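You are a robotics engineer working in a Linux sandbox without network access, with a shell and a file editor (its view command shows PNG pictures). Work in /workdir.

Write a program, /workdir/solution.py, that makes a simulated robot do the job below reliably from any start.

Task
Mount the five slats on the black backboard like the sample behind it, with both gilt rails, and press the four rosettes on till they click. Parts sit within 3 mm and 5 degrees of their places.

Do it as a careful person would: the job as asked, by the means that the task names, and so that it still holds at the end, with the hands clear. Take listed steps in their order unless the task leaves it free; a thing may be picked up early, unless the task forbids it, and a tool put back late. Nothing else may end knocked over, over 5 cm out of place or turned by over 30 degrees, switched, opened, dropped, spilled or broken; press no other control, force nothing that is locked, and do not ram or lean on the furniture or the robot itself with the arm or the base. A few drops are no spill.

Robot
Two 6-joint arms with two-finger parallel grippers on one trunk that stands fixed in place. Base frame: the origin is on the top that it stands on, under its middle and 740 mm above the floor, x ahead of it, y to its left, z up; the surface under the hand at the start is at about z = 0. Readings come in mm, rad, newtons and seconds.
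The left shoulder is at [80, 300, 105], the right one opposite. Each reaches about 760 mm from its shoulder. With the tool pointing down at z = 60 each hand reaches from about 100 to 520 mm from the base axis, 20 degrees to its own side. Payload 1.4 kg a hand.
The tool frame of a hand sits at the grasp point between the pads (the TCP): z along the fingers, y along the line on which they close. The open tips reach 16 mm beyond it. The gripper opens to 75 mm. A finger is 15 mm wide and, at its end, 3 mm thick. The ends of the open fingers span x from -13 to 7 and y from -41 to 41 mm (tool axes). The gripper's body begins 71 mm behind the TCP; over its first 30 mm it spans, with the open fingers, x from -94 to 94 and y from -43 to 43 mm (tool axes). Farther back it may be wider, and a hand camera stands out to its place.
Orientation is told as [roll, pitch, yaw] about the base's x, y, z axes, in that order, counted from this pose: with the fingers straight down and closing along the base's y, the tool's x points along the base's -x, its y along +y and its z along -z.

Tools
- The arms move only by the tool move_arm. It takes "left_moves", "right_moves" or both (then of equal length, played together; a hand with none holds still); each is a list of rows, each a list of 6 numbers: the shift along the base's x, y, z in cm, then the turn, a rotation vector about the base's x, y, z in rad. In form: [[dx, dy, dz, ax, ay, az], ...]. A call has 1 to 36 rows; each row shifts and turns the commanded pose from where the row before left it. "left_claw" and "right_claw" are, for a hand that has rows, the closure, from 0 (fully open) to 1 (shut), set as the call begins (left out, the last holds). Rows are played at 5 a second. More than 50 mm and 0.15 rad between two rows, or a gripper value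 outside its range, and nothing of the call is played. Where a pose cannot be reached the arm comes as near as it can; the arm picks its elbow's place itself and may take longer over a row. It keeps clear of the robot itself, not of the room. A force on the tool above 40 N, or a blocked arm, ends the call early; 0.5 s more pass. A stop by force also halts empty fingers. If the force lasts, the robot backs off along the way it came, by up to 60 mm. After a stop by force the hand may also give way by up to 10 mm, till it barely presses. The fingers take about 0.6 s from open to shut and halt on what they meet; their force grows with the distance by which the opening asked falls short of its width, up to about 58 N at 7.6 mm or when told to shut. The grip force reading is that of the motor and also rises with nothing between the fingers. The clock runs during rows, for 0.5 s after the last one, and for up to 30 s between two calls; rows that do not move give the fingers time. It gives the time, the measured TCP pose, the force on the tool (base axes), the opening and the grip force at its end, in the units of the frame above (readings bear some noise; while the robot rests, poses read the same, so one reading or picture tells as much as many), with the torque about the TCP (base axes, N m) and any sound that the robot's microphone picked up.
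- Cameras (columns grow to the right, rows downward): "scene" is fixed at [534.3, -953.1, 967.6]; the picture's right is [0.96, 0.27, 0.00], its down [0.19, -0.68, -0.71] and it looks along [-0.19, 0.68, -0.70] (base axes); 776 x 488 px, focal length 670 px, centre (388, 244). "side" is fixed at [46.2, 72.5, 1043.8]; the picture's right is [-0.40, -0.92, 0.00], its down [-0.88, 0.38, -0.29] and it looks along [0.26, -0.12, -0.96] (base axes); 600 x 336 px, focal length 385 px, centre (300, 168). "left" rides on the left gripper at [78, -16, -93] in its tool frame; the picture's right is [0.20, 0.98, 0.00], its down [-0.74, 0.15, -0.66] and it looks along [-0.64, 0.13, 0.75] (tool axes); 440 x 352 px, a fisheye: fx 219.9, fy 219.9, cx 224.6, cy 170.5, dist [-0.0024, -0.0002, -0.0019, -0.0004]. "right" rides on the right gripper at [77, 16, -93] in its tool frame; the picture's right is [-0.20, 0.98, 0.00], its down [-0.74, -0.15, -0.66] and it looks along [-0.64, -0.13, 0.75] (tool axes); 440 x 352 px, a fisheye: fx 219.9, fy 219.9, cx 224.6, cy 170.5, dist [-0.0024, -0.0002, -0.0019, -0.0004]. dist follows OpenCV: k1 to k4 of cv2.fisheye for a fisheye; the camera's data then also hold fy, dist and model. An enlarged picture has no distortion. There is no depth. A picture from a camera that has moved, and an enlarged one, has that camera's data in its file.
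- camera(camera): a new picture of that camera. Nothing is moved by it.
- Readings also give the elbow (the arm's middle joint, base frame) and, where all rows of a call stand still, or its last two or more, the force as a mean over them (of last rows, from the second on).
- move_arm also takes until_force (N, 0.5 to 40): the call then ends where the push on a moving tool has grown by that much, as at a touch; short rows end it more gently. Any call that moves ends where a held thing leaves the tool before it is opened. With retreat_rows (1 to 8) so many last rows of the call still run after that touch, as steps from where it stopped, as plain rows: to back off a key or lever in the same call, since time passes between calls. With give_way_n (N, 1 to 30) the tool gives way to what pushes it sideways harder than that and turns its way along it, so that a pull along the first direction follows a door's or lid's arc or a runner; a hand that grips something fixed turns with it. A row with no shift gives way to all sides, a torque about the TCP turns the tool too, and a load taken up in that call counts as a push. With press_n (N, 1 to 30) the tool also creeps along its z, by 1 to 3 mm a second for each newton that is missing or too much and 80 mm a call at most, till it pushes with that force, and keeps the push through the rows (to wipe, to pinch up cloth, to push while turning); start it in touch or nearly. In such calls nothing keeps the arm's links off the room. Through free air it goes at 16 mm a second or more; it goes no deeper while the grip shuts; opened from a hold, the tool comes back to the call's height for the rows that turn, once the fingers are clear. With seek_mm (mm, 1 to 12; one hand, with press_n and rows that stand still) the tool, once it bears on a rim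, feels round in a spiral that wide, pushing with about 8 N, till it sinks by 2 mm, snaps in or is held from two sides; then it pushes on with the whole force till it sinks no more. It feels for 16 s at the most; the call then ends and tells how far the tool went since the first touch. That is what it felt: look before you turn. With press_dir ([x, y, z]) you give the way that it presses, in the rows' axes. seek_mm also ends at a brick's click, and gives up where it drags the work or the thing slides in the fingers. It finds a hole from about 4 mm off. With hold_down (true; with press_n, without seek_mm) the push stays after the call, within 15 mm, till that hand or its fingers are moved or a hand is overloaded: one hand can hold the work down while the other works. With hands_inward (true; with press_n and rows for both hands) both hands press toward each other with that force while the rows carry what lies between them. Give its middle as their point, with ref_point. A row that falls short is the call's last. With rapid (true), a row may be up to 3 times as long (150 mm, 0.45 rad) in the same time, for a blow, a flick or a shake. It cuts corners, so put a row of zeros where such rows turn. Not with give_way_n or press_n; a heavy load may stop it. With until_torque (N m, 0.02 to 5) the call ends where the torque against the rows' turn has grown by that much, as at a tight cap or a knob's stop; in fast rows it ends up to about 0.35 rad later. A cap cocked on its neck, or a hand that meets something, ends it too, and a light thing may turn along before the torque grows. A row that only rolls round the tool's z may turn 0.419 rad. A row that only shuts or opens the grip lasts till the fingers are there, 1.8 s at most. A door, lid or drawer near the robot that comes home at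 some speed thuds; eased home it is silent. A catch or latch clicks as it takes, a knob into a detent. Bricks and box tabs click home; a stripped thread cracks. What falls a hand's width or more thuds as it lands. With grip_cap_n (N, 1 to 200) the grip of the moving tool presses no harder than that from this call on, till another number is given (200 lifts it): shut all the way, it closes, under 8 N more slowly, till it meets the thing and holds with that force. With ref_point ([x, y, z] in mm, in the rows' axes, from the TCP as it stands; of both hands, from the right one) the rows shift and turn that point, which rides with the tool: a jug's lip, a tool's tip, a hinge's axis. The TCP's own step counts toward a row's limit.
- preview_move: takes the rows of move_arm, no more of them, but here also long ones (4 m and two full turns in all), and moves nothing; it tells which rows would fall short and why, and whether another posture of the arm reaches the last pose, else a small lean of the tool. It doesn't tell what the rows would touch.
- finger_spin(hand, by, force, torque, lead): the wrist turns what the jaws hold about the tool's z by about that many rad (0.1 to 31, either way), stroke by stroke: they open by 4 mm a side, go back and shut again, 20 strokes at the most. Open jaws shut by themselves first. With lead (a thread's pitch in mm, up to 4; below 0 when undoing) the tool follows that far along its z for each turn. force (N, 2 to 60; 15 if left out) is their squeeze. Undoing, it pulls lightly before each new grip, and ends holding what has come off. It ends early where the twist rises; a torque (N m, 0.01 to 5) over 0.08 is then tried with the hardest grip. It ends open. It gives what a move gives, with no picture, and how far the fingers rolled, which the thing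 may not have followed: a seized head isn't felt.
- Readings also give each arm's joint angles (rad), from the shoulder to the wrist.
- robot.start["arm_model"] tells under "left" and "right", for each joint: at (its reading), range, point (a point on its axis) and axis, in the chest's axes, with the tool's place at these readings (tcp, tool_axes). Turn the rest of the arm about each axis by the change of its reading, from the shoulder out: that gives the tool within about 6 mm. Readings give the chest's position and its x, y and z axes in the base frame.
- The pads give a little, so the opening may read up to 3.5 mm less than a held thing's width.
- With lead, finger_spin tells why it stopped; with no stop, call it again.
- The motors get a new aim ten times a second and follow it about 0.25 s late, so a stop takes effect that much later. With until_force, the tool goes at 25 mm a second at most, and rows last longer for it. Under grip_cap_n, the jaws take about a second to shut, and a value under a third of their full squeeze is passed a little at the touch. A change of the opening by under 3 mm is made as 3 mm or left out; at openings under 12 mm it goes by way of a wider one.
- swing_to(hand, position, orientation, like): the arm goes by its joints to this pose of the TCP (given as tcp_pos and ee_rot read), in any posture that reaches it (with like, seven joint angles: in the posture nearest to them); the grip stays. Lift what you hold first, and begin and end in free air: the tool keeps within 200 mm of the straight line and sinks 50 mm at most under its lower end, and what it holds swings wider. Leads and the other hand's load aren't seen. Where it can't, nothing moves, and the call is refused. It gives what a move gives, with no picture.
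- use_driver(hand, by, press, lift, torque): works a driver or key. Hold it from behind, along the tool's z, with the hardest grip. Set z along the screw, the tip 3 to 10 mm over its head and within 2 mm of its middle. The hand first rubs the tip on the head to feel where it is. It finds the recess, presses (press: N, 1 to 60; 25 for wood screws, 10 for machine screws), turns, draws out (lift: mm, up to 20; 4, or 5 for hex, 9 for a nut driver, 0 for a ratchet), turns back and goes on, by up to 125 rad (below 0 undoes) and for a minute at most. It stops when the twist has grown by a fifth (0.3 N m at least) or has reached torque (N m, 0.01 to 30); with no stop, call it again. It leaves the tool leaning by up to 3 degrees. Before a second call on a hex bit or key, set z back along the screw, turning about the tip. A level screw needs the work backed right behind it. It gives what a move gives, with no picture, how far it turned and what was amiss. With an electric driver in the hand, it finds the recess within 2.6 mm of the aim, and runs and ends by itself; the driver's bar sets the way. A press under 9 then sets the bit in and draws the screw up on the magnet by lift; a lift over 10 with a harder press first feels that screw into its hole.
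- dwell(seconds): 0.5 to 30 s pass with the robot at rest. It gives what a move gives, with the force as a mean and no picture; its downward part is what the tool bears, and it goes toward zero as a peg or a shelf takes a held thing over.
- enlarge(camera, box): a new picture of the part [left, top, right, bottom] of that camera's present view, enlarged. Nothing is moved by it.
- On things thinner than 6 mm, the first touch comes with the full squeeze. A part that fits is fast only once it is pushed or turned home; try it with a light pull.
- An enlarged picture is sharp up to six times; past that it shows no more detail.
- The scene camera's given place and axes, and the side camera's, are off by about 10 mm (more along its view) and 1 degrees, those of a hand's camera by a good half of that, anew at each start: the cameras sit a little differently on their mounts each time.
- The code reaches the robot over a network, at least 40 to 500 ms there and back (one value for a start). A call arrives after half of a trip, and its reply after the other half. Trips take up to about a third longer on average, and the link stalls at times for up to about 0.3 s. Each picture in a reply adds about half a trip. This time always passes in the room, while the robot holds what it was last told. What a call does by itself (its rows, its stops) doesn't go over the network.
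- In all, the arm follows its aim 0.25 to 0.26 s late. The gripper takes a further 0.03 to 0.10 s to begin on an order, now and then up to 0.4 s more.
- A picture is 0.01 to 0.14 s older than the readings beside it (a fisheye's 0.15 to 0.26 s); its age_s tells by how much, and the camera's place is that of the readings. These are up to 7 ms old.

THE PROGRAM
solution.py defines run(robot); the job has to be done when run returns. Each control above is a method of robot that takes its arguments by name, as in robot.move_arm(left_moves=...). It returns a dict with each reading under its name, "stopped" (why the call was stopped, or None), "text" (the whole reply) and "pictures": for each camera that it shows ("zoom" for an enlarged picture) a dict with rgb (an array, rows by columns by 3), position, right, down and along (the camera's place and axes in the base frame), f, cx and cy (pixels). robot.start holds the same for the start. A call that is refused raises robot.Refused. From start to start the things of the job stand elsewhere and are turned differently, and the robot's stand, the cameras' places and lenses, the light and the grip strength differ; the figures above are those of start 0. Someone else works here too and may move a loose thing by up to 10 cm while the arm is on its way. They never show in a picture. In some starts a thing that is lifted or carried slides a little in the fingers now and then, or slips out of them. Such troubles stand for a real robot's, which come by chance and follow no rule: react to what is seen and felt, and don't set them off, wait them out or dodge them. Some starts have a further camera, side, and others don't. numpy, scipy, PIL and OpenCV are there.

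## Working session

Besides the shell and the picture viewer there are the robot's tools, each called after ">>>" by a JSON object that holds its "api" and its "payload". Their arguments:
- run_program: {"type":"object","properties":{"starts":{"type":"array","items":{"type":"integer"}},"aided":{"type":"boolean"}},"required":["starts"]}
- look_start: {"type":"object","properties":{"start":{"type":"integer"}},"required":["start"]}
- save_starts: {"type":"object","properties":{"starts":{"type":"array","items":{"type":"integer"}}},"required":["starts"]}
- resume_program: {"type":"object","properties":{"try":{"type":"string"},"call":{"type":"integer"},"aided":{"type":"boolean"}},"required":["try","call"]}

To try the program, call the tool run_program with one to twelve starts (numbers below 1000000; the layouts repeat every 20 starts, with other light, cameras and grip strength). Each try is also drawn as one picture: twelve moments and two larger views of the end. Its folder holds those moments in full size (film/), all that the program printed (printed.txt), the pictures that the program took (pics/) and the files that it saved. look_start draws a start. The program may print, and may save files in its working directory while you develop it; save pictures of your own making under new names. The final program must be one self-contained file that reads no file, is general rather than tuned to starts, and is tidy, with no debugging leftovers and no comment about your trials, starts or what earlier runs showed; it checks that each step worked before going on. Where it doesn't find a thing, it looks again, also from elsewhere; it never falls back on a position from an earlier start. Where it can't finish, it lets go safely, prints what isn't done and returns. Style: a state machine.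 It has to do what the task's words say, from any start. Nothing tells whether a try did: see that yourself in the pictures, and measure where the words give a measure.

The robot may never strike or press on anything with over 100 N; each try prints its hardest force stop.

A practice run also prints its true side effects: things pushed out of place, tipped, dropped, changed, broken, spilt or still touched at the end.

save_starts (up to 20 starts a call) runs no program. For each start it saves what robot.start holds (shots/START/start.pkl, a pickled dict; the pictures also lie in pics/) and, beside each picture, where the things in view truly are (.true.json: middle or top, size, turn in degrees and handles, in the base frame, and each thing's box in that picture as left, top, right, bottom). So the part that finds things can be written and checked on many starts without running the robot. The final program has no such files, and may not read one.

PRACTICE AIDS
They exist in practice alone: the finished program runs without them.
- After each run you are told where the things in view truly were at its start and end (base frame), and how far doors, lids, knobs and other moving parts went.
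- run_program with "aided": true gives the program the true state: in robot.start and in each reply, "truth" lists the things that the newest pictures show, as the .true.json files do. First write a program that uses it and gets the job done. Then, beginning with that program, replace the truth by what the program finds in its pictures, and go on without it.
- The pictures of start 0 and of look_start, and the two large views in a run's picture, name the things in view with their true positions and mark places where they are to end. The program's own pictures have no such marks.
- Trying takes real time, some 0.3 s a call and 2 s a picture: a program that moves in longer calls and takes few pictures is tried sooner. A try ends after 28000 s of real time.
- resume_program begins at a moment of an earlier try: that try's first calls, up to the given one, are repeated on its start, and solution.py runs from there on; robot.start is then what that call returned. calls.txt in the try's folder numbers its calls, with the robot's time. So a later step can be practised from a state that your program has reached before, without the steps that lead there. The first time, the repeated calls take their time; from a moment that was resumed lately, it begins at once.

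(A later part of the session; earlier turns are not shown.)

```bash
cd /workdir; cat src/a_geometry.py src/b_picture.py src/c_models.py
```

```text
"""Mounts five slats and two rails on the backboard like the sample, and presses four rosettes on.

The arms' own readings are too coarse for the pins, so every step is steered by the hand cameras:
each arm is first calibrated on the backboard's pins, and each part is measured where it lies, in
the fingers and on its seat. Lengths are in millimetres. The world frame lies on the table under
the middle of the pins, with x toward the sample and z up.
"""

import copy
import itertools
import re
from collections import Counter
from dataclasses import dataclass, field, replace
from enum import Enum, auto

import cv2
import numpy as np
from scipy.optimize import least_squares, linear_sum_assignment
from scipy.spatial import ConvexHull
from scipy.spatial.transform import Rotation

# ----------------------------------------------------------------------------
# Rigid poses (4 x 4 matrices) and convex bodies
# ----------------------------------------------------------------------------

UP = np.array([0.0, 0.0, 1.0])
TOOL_DOWN = np.diag([-1.0, 1.0, -1.0])
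inv = np.linalg.inv
norm = np.linalg.norm


def unit(vectors):
    return vectors / (norm(vectors, axis=-1, keepdims=True) + 1e-12)


def rotation(vector):
    return cv2.Rodrigues(np.array(vector, float))[0]


def rotation_vector(frame):
    return Rotation.from_matrix(frame[:3, :3]).as_rotvec()


def pose(place, axes=None):
    result = np.eye(4)
    result[:3, 3] = place
    if axes is not None:
        result[:3, :3] = axes
    return result


def flat_pose(x, y, z, yaw=0.0):
    return pose([x, y, z], rotation(yaw * UP))


def rolled(degrees, middle, height):
    """A body rolled about the line along x at its middle's height, with that line brought to the height."""
    return pose(height * UP, rotation([np.radians(degrees), 0, 0])) @ pose(-middle * UP)


def tool_pose(place, yaw=0.0, lean=0.0, roll=0.0):
    """Fingers down, facing along yaw, leaning forward by lean and sideways by roll."""
    return pose(place, Rotation.from_euler("xyz", [roll, -lean, yaw]).as_matrix() @ TOOL_DOWN)


def tool_angles(frame):
    """Yaw, lean and roll, as tool_pose takes them."""
    roll, pitch, yaw = Rotation.from_matrix(frame[:3, :3] @ TOOL_DOWN).as_euler("xyz")
    return np.array([yaw, -pitch, roll])


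def apply(frame, points):
    return np.asarray(points, float) @ frame[:3, :3].T + frame[:3, 3]


def nudged(frame, twist):
    """The frame shifted and turned about its own origin, in its own axes."""
    return frame @ pose(twist[:3], rotation(twist[3:]))


def twist_between(start, end):
    """The twist with which nudged(start, twist) is end."""
    step = inv(start) @ end
    return np.r_[step[:3, 3], rotation_vector(step)]


def raised(frame, height):
    return pose(height * UP) @ frame


def yaw_of(frame):
    return np.arctan2(frame[1, 0], frame[0, 0])


def tilt_of(frame):
    return np.arccos(np.clip(frame[2, 2], -1.0, 1.0))


def wrapped(angle):
    return (angle + np.pi) % (2 * np.pi) - np.pi


def grid(*axes):
    return np.array(list(itertools.product(*axes)), float)


def ring(radius, height, count=8):
    angle = np.arange(count) * 2 * np.pi / count
    return np.c_[radius * np.cos(angle), radius * np.sin(angle), np.full(count, height)]


class Solid:
    """A convex body: the hull of the given groups of corners."""

    def __init__(self, *corners):
        self.corners = np.vstack(corners)
        self.hull = ConvexHull(self.corners)
        self.planes = np.unique(self.hull.equations.round(4), axis=0)

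    def skin(self, spacing=6.0):
        """Points along the body's edges."""
        edges = {tuple(sorted(pair)) for face in self.hull.simplices for pair in itertools.combinations(face, 2)}
        ends = self.corners[np.array(list(edges))]
        points = np.vstack([np.linspace(a, b, int(norm(b - a) / spacing) + 2) for a, b in ends])
        return np.unique(points.round(1), axis=0)

    def distance(self, points):
        """How far outside the points lie, at the least; negative inside."""
        return (points @ self.planes[:, :3].T + self.planes[:, 3]).max(axis=1)

    def hides(self, eye, points, margin):
        """Which of the points the body, grown by margin, hides from the eye."""
        start = self.planes[:, :3] @ eye + self.planes[:, 3] - margin
        slope = (points - eye) @ self.planes[:, :3].T
        crossing = -start / np.where(np.abs(slope) < 1e-9, 1e-9, slope)
        enters = np.where(slope < 0, crossing, 0.0).max(axis=1)
        leaves = np.where(slope >= 0, crossing, 1.0).min(axis=1)
        return enters < leaves


# ----------------------------------------------------------------------------
# Pictures, and fitting outlines to their edges
# ----------------------------------------------------------------------------

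TOO_DARK = 22.0
# From this much green on, a colour may be that of a light mirrored in the part.
GLARE = 200.0


class Picture:
    """One picture with its lens. Points are given in the camera's own axes."""

    def __init__(self, data, gains=1.0):
        self.rgb = (np.asarray(data["rgb"]) * gains).astype(np.float32)
        self.focal = np.array([data["f"], data.get("fy", data["f"])], float)
        self.centre = np.array([data["cx"], data["cy"]], float) - 0.5
        self.fisheye = data.get("dist")
        axes = np.array([data["right"], data["down"], data["along"]], float).T
        self.told_pose = pose(data["position"], Rotation.from_matrix(axes).as_matrix())
        self.size = np.array(self.rgb.shape[1::-1])
        self.smooth = cv2.GaussianBlur(self.rgb, (0, 0), 0.6 if self.fisheye is not None else 0.9)
        lit = (self.rgb.max(axis=2) > 3).astype(np.uint8)
        self.lit = cv2.erode(cv2.dilate(lit, np.ones((7, 7))), np.ones((15, 15))) > 0

    def with_colours(self, smooth):
        picture = copy.copy(self)
        picture.smooth = smooth.astype(np.float32)
        return picture

    def project(self, points):
        if self.fisheye is None:
            return self.centre + self.focal * points[..., :2] / np.maximum(points[..., 2:], 1e-3)
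        radius = norm(points[..., :2], axis=-1, keepdims=True) + 1e-9
        angle = np.arctan2(radius, points[..., 2:])
        bent = angle * (1 + sum(k * angle ** (2 * n + 2) for n, k in enumerate(self.fisheye)))
        bent = np.where(angle < 1.4, bent, 10.0)
        return self.centre + self.focal * bent * points[..., :2] / radius

    def rays(self, pixels):
        plane = (np.asarray(pixels, float) - self.centre) / self.focal
        if self.fisheye is None:
            return unit(np.c_[plane, np.ones(len(plane))])
        bent = angle = norm(plane, axis=1) + 1e-9
        for _ in range(4):
            angle = bent / (1 + sum(k * angle ** (2 * n + 2) for n, k in enumerate(self.fisheye)))
        return np.c_[plane * (np.sin(angle) / bent)[:, None], np.cos(angle)]

    def shows(self, pixels, border=3):
        inside = ((pixels >= border) & (pixels <= self.size - 1 - border)).all(axis=-1)
        spot = np.clip(pixels, 0, self.size - 1).astype(int)
        return inside & self.lit[spot[..., 1], spot[..., 0]]

    def colours(self, pixels):
        """Colours at a two-dimensional array of pixel places."""
        return cv2.remap(self.smooth, pixels.astype(np.float32), None, cv2.INTER_LINEAR,
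                         borderMode=cv2.BORDER_REPLICATE)


@dataclass
class Outline:
    """Points on a body's edges. Seen from the eye, the edge runs counterclockwise round the
    side on which the channel, a mix of red, green, blue and perhaps gildedness, is the higher."""

    points: np.ndarray
    tangents: np.ndarray
    channels: np.ndarray
    weights: np.ndarray

    @staticmethod
    def of(points, tangents, channel, weight=1.0):
        count = len(points)
        return Outline(np.asarray(points, float), np.broadcast_to(tangents, (count, 3)),
                       np.broadcast_to(np.r_[channel, 0][:4], (count, 4)), np.full(count, weight))

    @staticmethod
    def joined(outlines):
        return Outline(*(np.concatenate(column) for column in zip(*(vars(o).values() for o in outlines))))

    def only(self, chosen):
        return Outline(*(column[chosen] for column in vars(self).values()))

    def moved(self, frame):
        return Outline(apply(frame, self.points), self.tangents @ frame[:3, :3].T, self.channels, self.weights)


def line_outline(start, end, count, channel, weight=1.0):
    start, end = np.array(start, float), np.array(end, float)
    share = (np.arange(count)[:, None] + 0.5) / count
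    return Outline.of(start + share * (end - start), unit(end - start), channel, weight)


def arc_outline(centre, radius, first, last, count, channel, weight=1.0):
    angle = first + (np.arange(count) + 0.5) / count * (last - first)
    spoke = np.c_[np.cos(angle), np.sin(angle), np.zeros(count)]
    return Outline.of(centre + radius * spoke, np.sign(last - first) * np.cross(UP, spoke), channel, weight)


def turned_outline(foot, profile, eye, count, channel, weight=1.0):
    """Silhouette of an upright turned shape; profile lists (radius, height)."""
    radius, height = np.array(profile, float).T
    sight = unit(foot + UP * height.mean() - eye)
    across = unit(np.cross(sight, UP) + 1e-9)
    angle = (np.arange(count)[:, None] + 0.5) / count * 2 * np.pi
    normal = np.cos(angle) * across + np.sin(angle) * np.cross(sight, across)
    level = (np.outer(norm(normal[:, :2], axis=1), radius) + np.outer(normal[:, 2], height)).argmax(axis=1)
    points = foot + unit(normal * [1, 1, 0]) * radius[level, None] + np.outer(height[level], UP)
    widest = height[radius == radius.max()]
    for side, rise in itertools.product((1, -1), np.arange(widest.min() + 2, widest.max(), 3.0)):
        points = np.vstack([points, foot + side * radius.max() * across + rise * UP])
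        normal = np.vstack([normal, side * across])
    return Outline.of(points, np.cross(normal, sight), channel, weight)


@dataclass
class Fit:
    """A body's pose in a camera's axes, and how well the picture bears it out."""

    pose: np.ndarray
    support: float
    count: int


def gildedness(colours):
    """A measure that is the same for shaded, lit and glaring gold, and zero for other colours."""
    red, green, blue = np.moveaxis(colours, -1, 0)
    gold = np.min([green - 1.3 * blue, 2 * green - 1.1 * red, 2 * red - 1.8 * green], axis=0)
    return np.clip(np.maximum(gold, green - GLARE), 0, 25)


def edge_normals(picture, outline):
    along = unit(picture.project(outline.points + 0.05 * outline.tangents) - picture.project(outline.points))
    return np.c_[-along[:, 1], along[:, 0]]


def find_edges(picture, outline, reach):
    """Looks for the outline's edges within reach (pixels) across it.
    Gives its normals, the edge pixels, which were found and which were in view."""
    pixels, normals = picture.project(outline.points), edge_normals(picture, outline)
    along = np.c_[normals[:, 1], -normals[:, 0]]
    steps = np.arange(-round(2 * reach) - 4, round(2 * reach) + 5) * 0.5
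    track = pixels[:, None] + steps[None, :, None] * normals[:, None]
    colours = sum(picture.colours(track + s * along[:, None]) for s in (-0.7, 0.7)) / 2
    gilded = gildedness(colours)
    level = np.einsum("nsc,nc->ns", np.dstack([colours, gilded]), outline.channels)
    fall, steps = level[:, :-4] - level[:, 4:], steps[2:-2]
    peak = np.zeros(fall.shape, bool)
    peak[:, 1:-1] = (fall[:, 1:-1] >= fall[:, :-2]) & (fall[:, 1:-1] > fall[:, 2:])
    best = (fall * peak * np.exp(-0.5 * (steps / reach) ** 2)).argmax(axis=1)
    rows = np.arange(len(best))
    strength = fall[rows, best] * peak[rows, best]
    mass = np.clip(fall - 0.65 * strength[:, None], 0, None) * (np.abs(steps - steps[best, None]) < 1.6)
    offset = (mass * steps).sum(axis=1) / (mass.sum(axis=1) + 1e-9)
    gold_on_gold = (outline.channels[:, 3] > 0) & (gilded[:, -4:].mean(axis=1) > 12)
    in_view = picture.shows(pixels) & (outline.points[:, 2] > 5) & (colours.max(axis=(1, 2)) > TOO_DARK) & ~gold_on_gold
    return normals, pixels + offset[:, None] * normals, in_view & (strength > 3.0), in_view


def fit_outline(pictures, outline_for, guess, spread, slack=(5.0, 3.0, 1.5, 0.8), anchor=None):
    """Fits a body's pose in the axes of the camera that took the pictures.

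    outline_for(pose) gives the body's visible outline in its own frame. spread is the
    doubt in the anchor (the guess, unless given) along and about the body's axes.
    slack lists, round by round, how many millimetres the edges are looked for."""
    current, anchor = guess, guess if anchor is None else anchor
    prior = np.diag(np.asarray(spread, float) ** -2)
    for millimetres in slack:
        outline = outline_for(current)
        if len(outline.points) < 6:
            return Fit(current, 0.0, 0)
        placed, matches, shown = outline.moved(current), [], []
        for picture in pictures:
            scale = picture.focal[0] / np.median(norm(placed.points, axis=1))
            reach = float(np.clip(millimetres * scale, 2.0, 30.0))
            normals, edges, found, in_view = find_edges(picture, placed, reach)
            grain = max(1.0, 0.2 * scale)
            matches.append((picture, outline.only(found), normals[found], edges[found], reach, grain))
            shown.append(max(in_view.sum(), 1))
        for tightness in (0.6, 0.35, 0.2):
            information, pull, hits = prior.copy(), prior @ twist_between(current, anchor), []
            for picture, part, normals, edges, reach, grain in matches:
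                points = apply(current, part.points)
                pixels = picture.project(points)
                slope = np.stack([((picture.project(points + 0.01 * axis) - pixels) * normals).sum(axis=1) * 100
                                  for axis in current[:3, :3].T], axis=1)
                jacobian = np.c_[slope, np.cross(part.points, slope)]
                miss = ((edges - pixels) * normals).sum(axis=1)
                weight = part.weights / (1 + (miss / max(0.6 * grain, tightness * reach)) ** 2) ** 2
                weight /= max(grain, reach / 4) ** 2
                information += jacobian.T @ (weight[:, None] * jacobian)
                pull += jacobian.T @ (weight * miss)
                hits.append((np.abs(miss) < max(1.0, 0.4 * reach)).sum())
            current = nudged(current, np.linalg.solve(information, pull))
    return Fit(current, np.average(np.divide(hits, shown), weights=np.minimum(shown, 25)), sum(hits))


# ----------------------------------------------------------------------------
# Colours and shapes of the parts, the backboard, the sample and the hand
# ----------------------------------------------------------------------------

WARM = np.array([1.0, 0.0, -0.9])
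RUDDY = np.array([1.0, -1.35, 0.0])
BRIGHT = np.array([0.4, 0.4, 0.2])
SUNLIT = np.array([0.8, 0.3, -0.4])
GILT = np.r_[0.15 * WARM, 1.0]
WARM_GREY = np.array([1.06, 1.0, 0.96])

# Hue and its tolerance in degrees, and the saturation from which on a colour counts.
PAINTS = {"red": (5, 10, 0.48), "orange": (22, 6, 0.55), "gold": (36, 9, 0.47),
          "green": (120, 35, 0.25), "blue": (216, 20, 0.3), "purple": (288, 40, 0.19)}

BOARD_FACE = 20.0
THICKNESS = 12.0
HOLE_RADIUS = 3.65


def paint_share(colours, paint):
    """How well each of a two-dimensional array of colours matches a paint, from 0 to 1."""
    hue, saturation, value = np.moveaxis(cv2.cvtColor(colours.astype(np.float32), cv2.COLOR_RGB2HSV), -1, 0)
    middle, tolerance, least = PAINTS[paint]
    off = ((hue - middle + 180) % 360 - 180) / tolerance
    return np.exp(-off ** 4) * np.clip((saturation - least) / 0.08 + 0.5, 0, 1) * np.clip(value / 12 - 1, 0, 1)


@dataclass
class Patch:
    """A rounded rectangle of paint along a part's middle line."""

    paint: str
    start: float
    end: float
    width: float
    rounding: float = 0.0
    weight: float = 1.0

    def distance(self, points):
        corner = np.array([self.end - self.start, self.width]) / 2 - self.rounding
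        beyond = np.abs(points[..., :2] - [(self.start + self.end) / 2, 0]) - corner
        return norm(np.maximum(beyond, 0), axis=-1) + np.minimum(beyond.max(axis=-1), 0) - self.rounding


@dataclass(eq=False)
class Grasp:
    """The tool's pose in a part's frame, how awkward it is, and whether it will do for mounting the part."""

    pose: np.ndarray
    cost: float
    mounts: bool

    @staticmethod
    def at(place, yaw, lean, roll=0.0, cost=0.0, mounts=True):
        """A grasp with the middle of the pads' ends on the place; the angles are in degrees."""
        tool = tool_pose(place, *np.radians([yaw, lean, roll])) @ pose(-Gripper.pad)
        return Grasp(tool, cost + abs(lean) / 10 + abs(roll) / 4, mounts and abs(lean) <= 20)


class Gripper:
    """The hand's shape in the tool frame."""

    full_opening = 75.0
    pad = np.array([-1.0, 0.0, 11.0])
    # A finger's sections: z, far x, near x and thickness.
    sections = [(16.0, -5.3, 4.5, 2.7), (10.0, -13.0, 4.5, 3.8), (-11.0, -31.5, 4.5, 7.6),
                (-30.0, -48.0, 4.5, 15.6), (-45.0, -73.0, 4.5, 22.0), (-60.0, -90.0, 8.0, 23.0)]
    body = Solid(grid([-94, 8], [-43, 43], [-90, -60]), grid([-94, -60], [-17, 17], [-110]))
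    roll_axis = np.array([-44.5, 0.0, 0.0])
    wrist = Solid(ring(32, -90) + roll_axis, ring(42, -270) + roll_axis)

    @classmethod
    def fingers(cls, opening, first=0, last=6):
        return [Solid(*(grid([far, near], side * (opening / 2 + np.array([0, thick])), [z])
                        for z, far, near, thick in cls.sections[first:last])) for side in (1, -1)]

    @classmethod
    def motor(cls, roll):
        """The wrist's motor, which does not roll with the hand."""
        return Solid(grid([-99, 30], [-30, 30], [-196, -138]) @ rotation(-roll * UP) + cls.roll_axis)

    @classmethod
    def outline(cls, opening):
        outlines = []
        for side in (1, -1):
            outer = [[near, side * (opening / 2 + thick), z] for z, _, near, thick in cls.sections[:5]]
            inner = [[far, side * (opening / 2 + max(-z, 0) / 16), z] for z, far, _, _ in cls.sections[:4]]
            corners = np.array((inner[::-1] + outer)[::-side])
            outlines += [line_outline(a, b, int(norm(b - a) / 2.5), -BRIGHT) for a, b in zip(corners, corners[1:])]
        return Outline.joined(outlines)


class Shape:
    """What the kinds of parts have in common."""

    height = THICKNESS
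    paint_height = 7.0
    least_support = 0.6
    doubt_in_fingers = (4, 2, 2.5, 0.04, 0.06, 0.05)
    # How far it sinks onto its pins, and whether it has to be pressed on.
    plunge = 9.0
    pressed = False
    # The spots that deserve an enlarged picture, and the turns after which it looks the same.
    details = []
    turns = [np.eye(4)]
    grasps = []

    def handling(self, frame):
        """The grasps for the part where it lies, and the ways in which it may be put on a target."""
        return self.grasps, self.turns

    def other_ways_up(self, frame):
        """The poses that the part would have if it had tipped over where it lies."""
        return []

    def mounts_from(self, frame):
        return True


class Slat(Shape):
    """Frame: underneath, midway between the holes, x toward the gilt head."""

    width = 40.0
    paint_height = THICKNESS
    foot = -72.5
    hem = 52.5
    holes = grid([-47.5, 47.5], [0], [0])
    yaws = np.radians(np.arange(0, 360, 6))
    # Lanes between the pins, and crosswise in front of the board, where a slat changes ends.
    stops = ([flat_pose(0, y, BOARD_FACE) for y in (27, -27, 81, -81)]
             + [flat_pose(-128, y, 0, yaw) for y in (40, -40) for yaw in (np.pi / 2, -np.pi / 2)])
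    lengths = {"red": 186.0, "blue": 197.0, "purple": 206.0, "green": 197.0, "orange": 186.0}
    channels = {"red": RUDDY, "blue": (-1.0, 0.0, 1.0), "purple": (1.0, -2.0, 1.0),
                "green": (-1.0, 1.5, -0.5), "orange": RUDDY}
    grasps = [Grasp.at([x, 0, 7.5], yaw, lean, cost=abs(x - 12) / 10, mounts=lean >= -10)
              for x, yaw, lean in grid([12, -10, 30, 45, 60, 80], [0, 180], [0, 10, 20, -10, -20])]

    def __init__(self, colour):
        self.name = f"{colour} slat"
        head, half, robe = self.foot + self.lengths[colour], self.width / 2, np.array(self.channels[colour])
        neck = head - half
        self.patches = [Patch(colour, self.foot, self.hem, self.width, weight=0.7),
                        Patch("gold", self.hem, head, self.width, rounding=10.0, weight=0.3)]
        self.robe = Outline.joined([
            line_outline([self.foot + 2, -half, 0], [self.hem - 2, -half, 0], 26, robe, 0.5),
            line_outline([self.hem - 2, half, 0], [self.foot + 2, half, 0], 26, robe, 0.5),
            line_outline([self.foot, half - 2, 0], [self.foot, 2 - half, 0], 10, robe, 0.7),
            line_outline([self.hem, 6, 0], [self.hem, half - 2, 0], 5, [0, -1, 0]),
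            line_outline([self.hem, 2 - half, 0], [self.hem, -6, 0], 5, [0, -1, 0]),
            arc_outline(self.holes[0], HOLE_RADIUS, 2 * np.pi, 0, 14, robe),
            arc_outline(self.holes[1], HOLE_RADIUS, 1.8 * np.pi, 0.2 * np.pi, 12, robe)])
        self.head = Outline.joined([
            line_outline([self.hem + 3, -half, 0], [neck, -half, 0], 5, WARM, 0.3),
            line_outline([neck, half, 0], [self.hem + 3, half, 0], 5, WARM, 0.3),
            arc_outline([neck, 0, 0], half, -np.pi / 2, np.pi / 2, 14, WARM, 0.5)])
        plan = np.vstack([ring(half, 0) + [neck, 0, 0], grid([self.foot], [-half, half], [0])])
        self.solid = Solid(plan, plan + self.height * UP)

    def outline(self, eye):
        side_shows = (np.cross(self.head.tangents, UP) * (eye - self.head.points)).sum(axis=1) > 0
        return Outline.joined([self.robe, self.head.only(~side_shows)]).moved(pose(self.height * UP))


class Rail(Shape):
    """Frame: underneath, midway between the holes, x along the rail."""

    name = "gilt rail"
    length = 320.0
    width = 16.0
    # Only one end shows while it is held, which tells little of its height and slant.
    doubt_in_fingers = (4, 2, 0.3, 0.002, 0.002, 0.05)
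    holes = grid([-148, 148], [0], [0])
    plunge = 21.0
    details = [ring(14, THICKNESS) + hole for hole in holes]
    turns = [flat_pose(0, 0, 0, yaw) for yaw in (0, np.pi)]
    stops = ([flat_pose(x, y, 0, np.pi / 2) for x, y in ((190, 120), (190, -120), (-120, 0))]
             + [flat_pose(x, y, 0) for x, y in grid([-10, 40], [250, -250])])
    yaws = np.radians(np.arange(0, 180, 3))
    patches = [Patch("gold", -length / 2, length / 2, width)]
    solid = Solid(grid([-length / 2, length / 2], [-width / 2, width / 2], [0, THICKNESS]))
    # The camera sees the nearer hole only from a grasp close to it.
    grasps = [Grasp.at([-end * x, 0, 8.0], 90 - 90 * end, lean, cost=abs(x - 80) / 10, mounts=60 < x < 100)
              for x, end, lean in grid([80, 68, 95, 40, 0, 120, 140], [1, -1], [0, 10, 20, 30])]
    # A rail that lies on its side is taken by its upper half and stood on an edge, from which it falls flat.
    on_side = rolled(90, THICKNESS / 2, width / 2)
    on_edge = [turn @ rolled(angle, THICKNESS / 2, 11.0) for turn, angle in itertools.product(turns, (38, 142))]

    def __init__(self):
        grasps = [Grasp.at([-end * x, 0, 13.0], 90 - 90 * end, lean, cost=abs(x - 60) / 10)
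                  for x, end, lean in grid([60, 30, 90, 120], [1, -1], [0, 15, 30])]
        self.side_grasps = [replace(grasp, pose=inv(self.on_side) @ grasp.pose) for grasp in grasps]

    def handling(self, frame):
        return (self.side_grasps, self.on_edge) if tilt_of(frame) > 1.0 else (self.grasps, self.turns)

    def other_ways_up(self, frame):
        return [frame @ (inv(self.on_side) if tilt_of(frame) > 1.0 else self.on_side)]

    def mounts_from(self, frame):
        """Its slant in the fingers is known well enough only if it was taken from the flat table."""
        return frame[2, 3] == 0.0

    def outline(self, eye):
        half, top = np.array([self.length, self.width, self.height]) / 2, self.height * UP
        faces = np.vstack([np.eye(3), -np.eye(3)])
        shows = faces @ (eye - top / 2) > np.tile(half, 2)
        outlines = [arc_outline(hole + top, HOLE_RADIUS, 2 * np.pi, 0, 14, SUNLIT, 0.3)
                    for hole in self.holes if eye[2] > abs(eye[1]) / 3 + self.height]
        for front, back in itertools.product(faces[shows], faces[~shows]):
            middle, along = top / 2 + (front + back) * half, np.cross(front, back) * half
            if along.any():
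                outlines.append(line_outline(middle - along, middle + along, 70 if along[0] else 6, GILT, 0.5))
        return Outline.joined(outlines)


class Rosette(Shape):
    """Frame: underneath its middle, x toward one of its twelve ribs."""

    name = "rosette"
    width = 24.0
    height = 16.5
    least_support = 0.5
    pressed = True
    details = [np.vstack([ring(13, 0), ring(13, 10)])]
    holes = np.zeros((1, 3))
    turns = [flat_pose(0, 0, 0, yaw) for yaw in np.radians(np.arange(0, 360, 15))]
    yaws = (0.0,)
    stops = [flat_pose(x, y, 0) for x, y in ((110, 235), (110, -235), (170, 260), (170, -260), (195, 0))]
    patches = [Patch("red", -11.5, 11.5, 23.0, rounding=11.5, weight=1.0)]
    profile = np.array([(12.9, 0.0), (12.9, 2.8), (12.9, 5.6), (12.9, 8.3), (11.2, 10.5), (7.8, 13.1),
                        (5.2, 13.2), (3.4, 15.9), (1.0, height)])
    solid = Solid(ring(12.0, 0.0, 12), ring(12.0, 9.0, 12), ring(4.5, height, 12))
    # The steep and the rolled grasps get at a rosette that lies against the sample's stand.
    attitudes = np.vstack([grid([0, 10, 20, 30, 37, -10, -20], [0]), grid([44, 48], [0, 10, -10])])
    grasps = [Grasp.at(rotation(np.radians(yaw) * UP) @ [-lean / 18, 0, 8.3 + abs(lean) / 50], yaw, lean, roll)
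              for yaw, (lean, roll) in itertools.product(range(0, 360, 15), attitudes)]

    def __init__(self):
        level = np.arange(0, len(self.profile) - 0.9, 0.125)
        radius, height = (np.interp(level, range(len(self.profile)), column) for column in self.profile.T)
        spokes = ring(1.0, 0.0, 240)
        ribbed = spokes * (0.91 + 0.09 * np.abs(np.arange(240) % 20 / 10 - 1) ** 1.4)[:, None]
        self.surface = (radius[:, None, None] * ribbed + height[:, None, None] * UP).reshape(-1, 3)

    def outline(self, eye, count=120):
        """The silhouette: the outermost surface point in each direction round the line of sight."""
        sight = unit(UP * self.height / 2 - eye)
        across = unit(np.cross(sight, UP) + 1e-9)
        along = np.cross(across, sight)
        offsets = self.surface - eye
        flat = (offsets @ across + 1j * (offsets @ along)) / (offsets @ sight)
        sector = np.round(np.angle(flat) / (2 * np.pi) * count).astype(int) % count
        order = np.lexsort((np.abs(flat), sector))
        rim = order[np.r_[np.diff(sector[order]) > 0, True]]
        way = np.roll(flat[rim], -1) - np.roll(flat[rim], 1)
        return Outline.of(self.surface[rim], unit(np.outer(way.real, across) + np.outer(way.imag, along)), RUDDY, 0.5)


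class Backboard:
    """The backboard with its pins and posts, in the world frame."""

    face = BOARD_FACE
    pin_height = 9.0
    post_height = 33.0
    rows = (-47.5, 47.5)
    columns = (108.0, 54.0, 0.0, -54.0, -108.0)
    pins = grid(rows, columns, [face])
    posts = grid(rows, [148.0, -148.0], [face])
    slab = Solid(grid([-82, 149], [-165, 165], [2, face]))
    brackets = [Solid(grid(xs, ys, [0, 18]))
                for xs, ys in itertools.product([(-97, -47), (114, 164)], [(130, 179.5), (-130, -179.5)])]
    pin = Solid(ring(3.0, 0.0, 4), ring(3.0, pin_height, 4))
    post = Solid(ring(3.0, 0.0, 4), ring(3.0, post_height, 4))
    collar = Solid(ring(9.0, 0.0), ring(9.0, THICKNESS))
    studs = np.vstack([pins + UP * pin_height / 2, posts + UP * (THICKNESS + post_height) / 2])

    @classmethod
    def solids(cls):
        return ([(solid, np.eye(4)) for solid in [cls.slab] + cls.brackets] + [(cls.pin, pose(foot)) for foot in cls.pins]
                + [(solid, pose(foot)) for foot in cls.posts for solid in (cls.post, cls.collar)])

    @classmethod
    def outline(cls, eye):
        pin = [(2.9, 0.0), (2.9, cls.pin_height - 2.5), (1.8, cls.pin_height)]
        post = [(2.9, THICKNESS), (2.9, cls.post_height - 2.5), (1.8, cls.post_height)]
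        return Outline.joined([turned_outline(foot, pin, eye, 14, WARM) for foot in cls.pins]
                              + [turned_outline(foot, post, eye, 10, WARM, 0.6) for foot in cls.posts])

    @classmethod
    def slat_seats(cls):
        return [flat_pose(0, y, cls.face) for y in cls.columns]

    @classmethod
    def rail_seats(cls):
        return [flat_pose(x, 0, cls.face + THICKNESS, np.pi / 2) for x in cls.rows]

    @classmethod
    def rosette_seats(cls):
        return [pose(foot + 2 * THICKNESS * UP) for foot in cls.posts]


class Sample:
    """The finished piece on its stand. Frame: on the table under the middle of the stand's front."""

    # The sample's own backboard frame, and roughly where the stand is looked for.
    board = pose([69.5, 0.0, 116.0], rotation([0, -np.radians(65), 0])) @ pose(-Backboard.face * UP)
    behind_board = pose([243.0, 0.0, 0.0])
    stand = Solid(grid([0, 169], [-180, 180], [0, 30]))
    panel = Solid(apply(board, Backboard.slab.corners))
    slats = Solid(apply(board, grid([-73, 134], [-128, 128], [Backboard.face, Backboard.face + THICKNESS])))
    prop = Solid(grid([45, 155], [-125, 125], [30]), grid([155], [-125, 125], [240]))
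    wall = Solid(grid([202, 230], [-600, 600], [0, 400]))
    solids = (stand, panel, slats, prop, wall)
```

```bash
cd /workdir; cat src/d_arm.py; 
```

```text
# ----------------------------------------------------------------------------
# The arms
# ----------------------------------------------------------------------------

STILL = np.zeros(6)


class Linkage:
    """An arm's joints as the robot describes them, in the robot's base frame."""

    # Rough masses of the links (kg), and the last joint that carries each.
    masses = ((1.4, 1), (1.0, 2), (0.8, 3), (0.9, 5))
    # Nearer to full stretch, the joints' friction reads as a large force on the tool.
    elbow, straightest_elbow = 2, 0.62

    def __init__(self, start, hand):
        model = start["arm_model"][hand]
        chest = pose(start["chest position"], np.array(start["chest axes"]).T)
        self.moving = [index for index, (low, high) in enumerate(model["range"]) if high > low]
        self.rest = np.array(model["at"])[self.moving]
        self.limits = np.array(model["range"])[self.moving].T
        self.limits[0, self.elbow] = self.straightest_elbow
        self.points = apply(chest, model["point"])[self.moving]
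        self.axes = unit(np.array(model["axis"])[self.moving] @ chest[:3, :3].T)
        self.rest_tool = chest @ pose(model["tcp"], Rotation.from_matrix(np.array(model["tool_axes"]).T).as_matrix())

    def chain(self, angles):
        """The tool's pose, and each joint's point and axis."""
        frame, points, axes = np.eye(4), [], []
        for point, axis, turn in zip(self.points, self.axes, angles - self.rest):
            points.append(apply(frame, point))
            axes.append(frame[:3, :3] @ axis)
            turned = rotation(axis * turn)
            frame = frame @ pose(point - turned @ point, turned)
        return frame @ self.rest_tool, np.array(points), np.array(axes)

    def tool(self, angles):
        return self.chain(angles)[0]

    def load(self, angles):
        """The torque of the arm's own weight on each joint, in N m."""
        tool, points, axes = self.chain(angles)
        middles = [points[1:3].mean(axis=0), points[2:4].mean(axis=0), points[4], 0.6 * points[5] + 0.4 * tool[:3, 3]]
        torques, sideways = np.zeros(len(angles)), np.c_[axes[:, 1], -axes[:, 0]]
        for middle, (mass, last) in zip(middles, self.masses):
            torques[:last + 1] += 9.8e-3 * mass * ((middle - points)[:, :2] * sideways).sum(axis=1)[:last + 1]
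        return torques

    def heading(self, place):
        """The direction from the shoulder to a place."""
        return np.arctan2(*(place - self.points[0])[1::-1])

    def solve(self, goal, margin):
        """Joint angles for a tool pose that keep a margin to their limits, and by how much they miss it."""
        angles, low, high = self.rest.copy(), self.limits[0] + margin, self.limits[1] - margin
        angles[0] += self.axes[0, 2] * (self.heading(goal[:3, 3]) - self.heading(self.rest_tool[:3, 3]))
        for _ in range(25):
            tool, points, axes = self.chain(angles)
            miss = np.r_[goal[:3, 3] - tool[:3, 3], 200 * rotation_vector(goal[:3, :3] @ tool[:3, :3].T)]
            jacobian = np.c_[np.cross(axes, tool[:3, 3] - points), 200 * axes].T
            jacobian *= np.where(miss @ jacobian > 0, angles < high, angles > low)
            step = np.linalg.solve(jacobian.T @ jacobian + 50 * np.eye(len(angles)), miss @ jacobian)
            step *= min(1.0, 0.6 / (np.abs(step).max() + 1e-9))
            previous, angles = angles, np.clip(angles + step, low, high)
            if np.abs(angles - previous).max() < 1e-4:
                break
        return angles, norm(miss)


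class Arm:
    """One arm with its gripper and camera, steered in the world frame."""

    # Doubt in the joints' zeros, their give under load, the base's pose and the hand's mounting.
    doubts = np.array([[0.04] * 6, [0.01] * 6, [30, 30, 3, 0.006, 0.006, 0.05], [1.5, 1.5, 1.5, 0.008, 0.008, 0.008]])
    # A fading shake frees the joints from their friction and centres their play.
    shake = np.array([3.5, -2.8, 2.2, -1.7, 1.3, -0.9, 0.5, 0.0])
    foot = Solid(ring(42, 0, 12), ring(42, 62, 12))
    shoulder = Solid(ring(63, 62, 12), ring(60, 165, 12))
    trunk = Solid(grid([-80, 20], [-50, 50], [0, 500]))

    def __init__(self, robot, hand):
        self.robot, self.hand = robot, hand
        self.side = 1 if hand == "left" else -1
        self.linkage = Linkage(robot.start, hand)
        self.reading = robot.start
        self.base = np.eye(4)
        self.errors = np.zeros(self.doubts.shape)
        self.sightings = []
        self.pictures = [Picture(robot.start["pictures"][hand])]
        roll, pitch, yaw = self.read("ee_rot")
        self.told_eye = inv(tool_pose(self.read("tcp_pos"), yaw, -pitch, roll)) @ self.pictures[0].told_pose
        self.eye = self.told_eye
        self.gains = np.ones(3)
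        self.lens = Solid(apply(self.eye, grid([-11, 11], [-11, 11], [1, -21])), grid([-15], [-8, 8], [-112, -135]))
        self.held = None
        self.grip = None
        self.way_down = []
        self.clicked = False

    def read(self, name):
        return np.array(self.reading[f"{self.hand}_{name}"])

    @property
    def angles(self):
        return self.read("joint angles")[self.linkage.moving]

    @property
    def opening(self):
        return float(self.read("width"))

    @property
    def empty(self):
        """Whether the fingers have shut on nothing."""
        return self.opening < 4.0

    @property
    def tool(self):
        return self.tool_at(self.angles, self.errors)

    def tool_at(self, angles, errors):
        zeros, give, base, mounting = errors
        bent = angles + zeros + give * self.linkage.load(angles)
        return nudged(nudged(self.base, base) @ self.linkage.tool(bent), mounting)

    def solve(self, goal, margin=0.03):
        """The joint readings at which the tool truly stands at the goal, and by how much they miss it."""
        zeros, give, base, mounting = self.errors
        bent, miss = self.linkage.solve(inv(nudged(self.base, base)) @ goal @ inv(nudged(np.eye(4), mounting)), margin)
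        angles = bent - zeros
        for _ in range(2):
            angles = bent - zeros - give * self.linkage.load(angles)
        return angles, miss

    def robot_solids(self):
        """The foot and shoulder of this arm and the trunk, which the hands have to keep clear of."""
        foot = pose(self.linkage.points[0] * [1, 1, 0])
        base = nudged(self.base, self.errors[2])
        return [(self.foot, base @ foot), (self.shoulder, base @ foot), (self.trunk, base)]

    def heading(self, frame):
        """The world direction from the shoulder to a pose."""
        return np.arctan2(*(frame[:3, 3] - apply(self.base, self.linkage.points[0]))[1::-1])

    def find_fingers(self):
        """Measures how the camera sits on the hand, from the open fingers in the pictures so far."""
        picture = self.pictures[0].with_colours(np.mean([each.smooth for each in self.pictures], axis=0))
        outline, told = Gripper.outline(Gripper.full_opening), inv(self.told_eye)
        shifts = grid(*[np.arange(-15, 15.1, 1.5)] * 3)
        pixels = picture.project(apply(told, outline.points + shifts[:, None]))
        across = 1.5 * edge_normals(picture, outline.moved(told))
        contrast = np.tanh((picture.colours(pixels + across) - picture.colours(pixels - across)) @ BRIGHT / 8)
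        guess = told @ pose(shifts[contrast.mean(axis=1).argmax()])
        fit = fit_outline([picture], lambda _: outline, guess, [6, 6, 6, 0.008, 0.008, 0.008], (2, 1.5, 1, 0.7), told)
        self.eye = inv(fit.pose)

    def calibrate(self, camera):
        """Fits the arm's errors to the camera poses measured on the backboard, with this one added."""
        self.sightings.append((self.angles, camera))
        self.find_fingers()

        def misses(scaled):
            errors = scaled.reshape(self.doubts.shape) * self.doubts
            twists = [twist_between(self.tool_at(angles, errors) @ self.eye, seen) / np.repeat([0.5, 0.003], 3)
                      for angles, seen in self.sightings]
            return np.concatenate(twists + [scaled])

        solution = least_squares(misses, (self.errors / self.doubts).ravel(), loss="soft_l1", f_scale=2.0, max_nfev=8)
        self.errors = solution.x.reshape(self.doubts.shape) * self.doubts

    def between(self, start, end, stride):
        """Poses on the straight way from start to end that turn the wrist the way it can.
        They lie closer at both ends, so that the soft arm isn't set swinging."""
        first, last = (np.r_[frame[:3, 3], tool_angles(frame)] for frame in (start, end))
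        for values, frame in ((first, start), (last, end)):
            values[3] = self.heading(frame) + wrapped(values[3] - self.heading(frame))
        count = int(1.4 * max(norm((last - first)[:3]) / stride, norm((last - first)[3:]) / 0.1)) + 1
        shares = np.sin(np.arange(1, count + 1) / count * np.pi / 2) ** 2
        return [tool_pose(values[:3], *values[3:]) for values in first + np.outer(shares, last - first)]

    def play(self, rows, opening=None, **options):
        """Plays rows of base-frame steps (mm, rad), till their end or till a call is stopped."""
        if opening is not None:
            options[f"{self.hand}_claw"] = float(np.clip(1 - opening / Gripper.full_opening, 0, 1))
        rows = np.array(rows, float) * [0.1, 0.1, 0.1, 1, 1, 1]
        for first in range(0, len(rows), 36):
            self.reading = self.robot.move_arm(**{f"{self.hand}_moves": rows[first:first + 36].tolist()}, **options)
            for sound in re.findall(r"snap|click|pop", " ".join(re.findall(r"heard:.*", self.reading["text"]))):
                self.clicked = sound != "pop"
            if self.reading["stopped"]:
                break

    def rows_to(self, goals, stride):
        here, told, rows = self.tool, self.linkage.tool(self.angles), []
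        for goal in goals:
            for step in self.between(here, goal, stride):
                previous, told = told, self.linkage.tool(self.solve(step)[0])
                row = np.r_[told[:3, 3] - previous[:3, 3], rotation_vector(told @ inv(previous))]
                count = int(max(norm(row[:3]) / 45, norm(row[3:]) / 0.14)) + 1
                rows += [row / count] * count
            here = goal
        return rows

    def shaking(self):
        way = np.array([1.0, self.side, 0.8, 0.002, 0.002, 0.005 * self.side])
        return [STILL] + [row for step in np.diff(self.shake, prepend=0.0) for row in (step * way, STILL)]

    def move(self, *goals, stride=30.0, settle=False, opening=None):
        """Moves the tool through the goals; gives whether it got near the last one."""
        self.way_down = []
        self.play(self.rows_to(goals, stride) + (self.shaking() if settle else []) + [STILL] * 2, opening)
        return not self.reading["stopped"] and norm((self.tool - goals[-1])[:3, 3]) < 20.0

    def descend(self, *goals, stride):
        """Moves the tool down through the goals; gives whether nothing held it up."""
        rows = self.rows_to(goals, stride)
        self.way_down += rows
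        self.play(rows + self.shaking() + [STILL] * 2)
        short = self.tool[2, 3] - goals[-1][2, 3]
        return short < (4.5 if self.read("ft_force")[2] > 4.0 else 8.0)

    def back_up(self):
        """Takes the last descent back, and with it the push on whatever held the tool up."""
        rows, self.way_down = [-row for row in self.way_down[::-1]], []
        self.play(rows + [STILL] * 2)

    def feel_in(self, force):
        """Lowers the tool, feels round for the hole if it lands on a rim, and pushes with the force."""
        self.play([STILL] * 5, press_n=force, press_dir=[0, 0, -1], seek_mm=4)

    def press_home(self):
        """Presses down, harder and harder, till a click is heard."""
        for force in (20, 30):
            if not self.clicked:
                self.feel_in(force)
        if not self.clicked:
            self.play([np.r_[-1.5 * UP, 0, 0, 0]] * 36, until_force=36)

    def set_opening(self, opening):
        self.play([STILL] * 3, opening)

    def photograph(self):
        return Picture(self.robot.camera(camera=self.hand)["pictures"][self.hand], self.gains)

    def enlarge(self, box):
        reply = self.robot.enlarge(camera=self.hand, box=[int(edge) for edge in box])
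        return Picture(reply["pictures"]["zoom"], self.gains)

    def balance_white(self):
        """Takes the camera's colour cast out, by the backboard and the gripper in the picture's middle."""
        middle = self.photograph().smooth[110:335, 130:320].reshape(-1, 3) + 1
        self.gains *= WARM_GREY / np.median(middle / middle[:, 1:2], axis=0)
```

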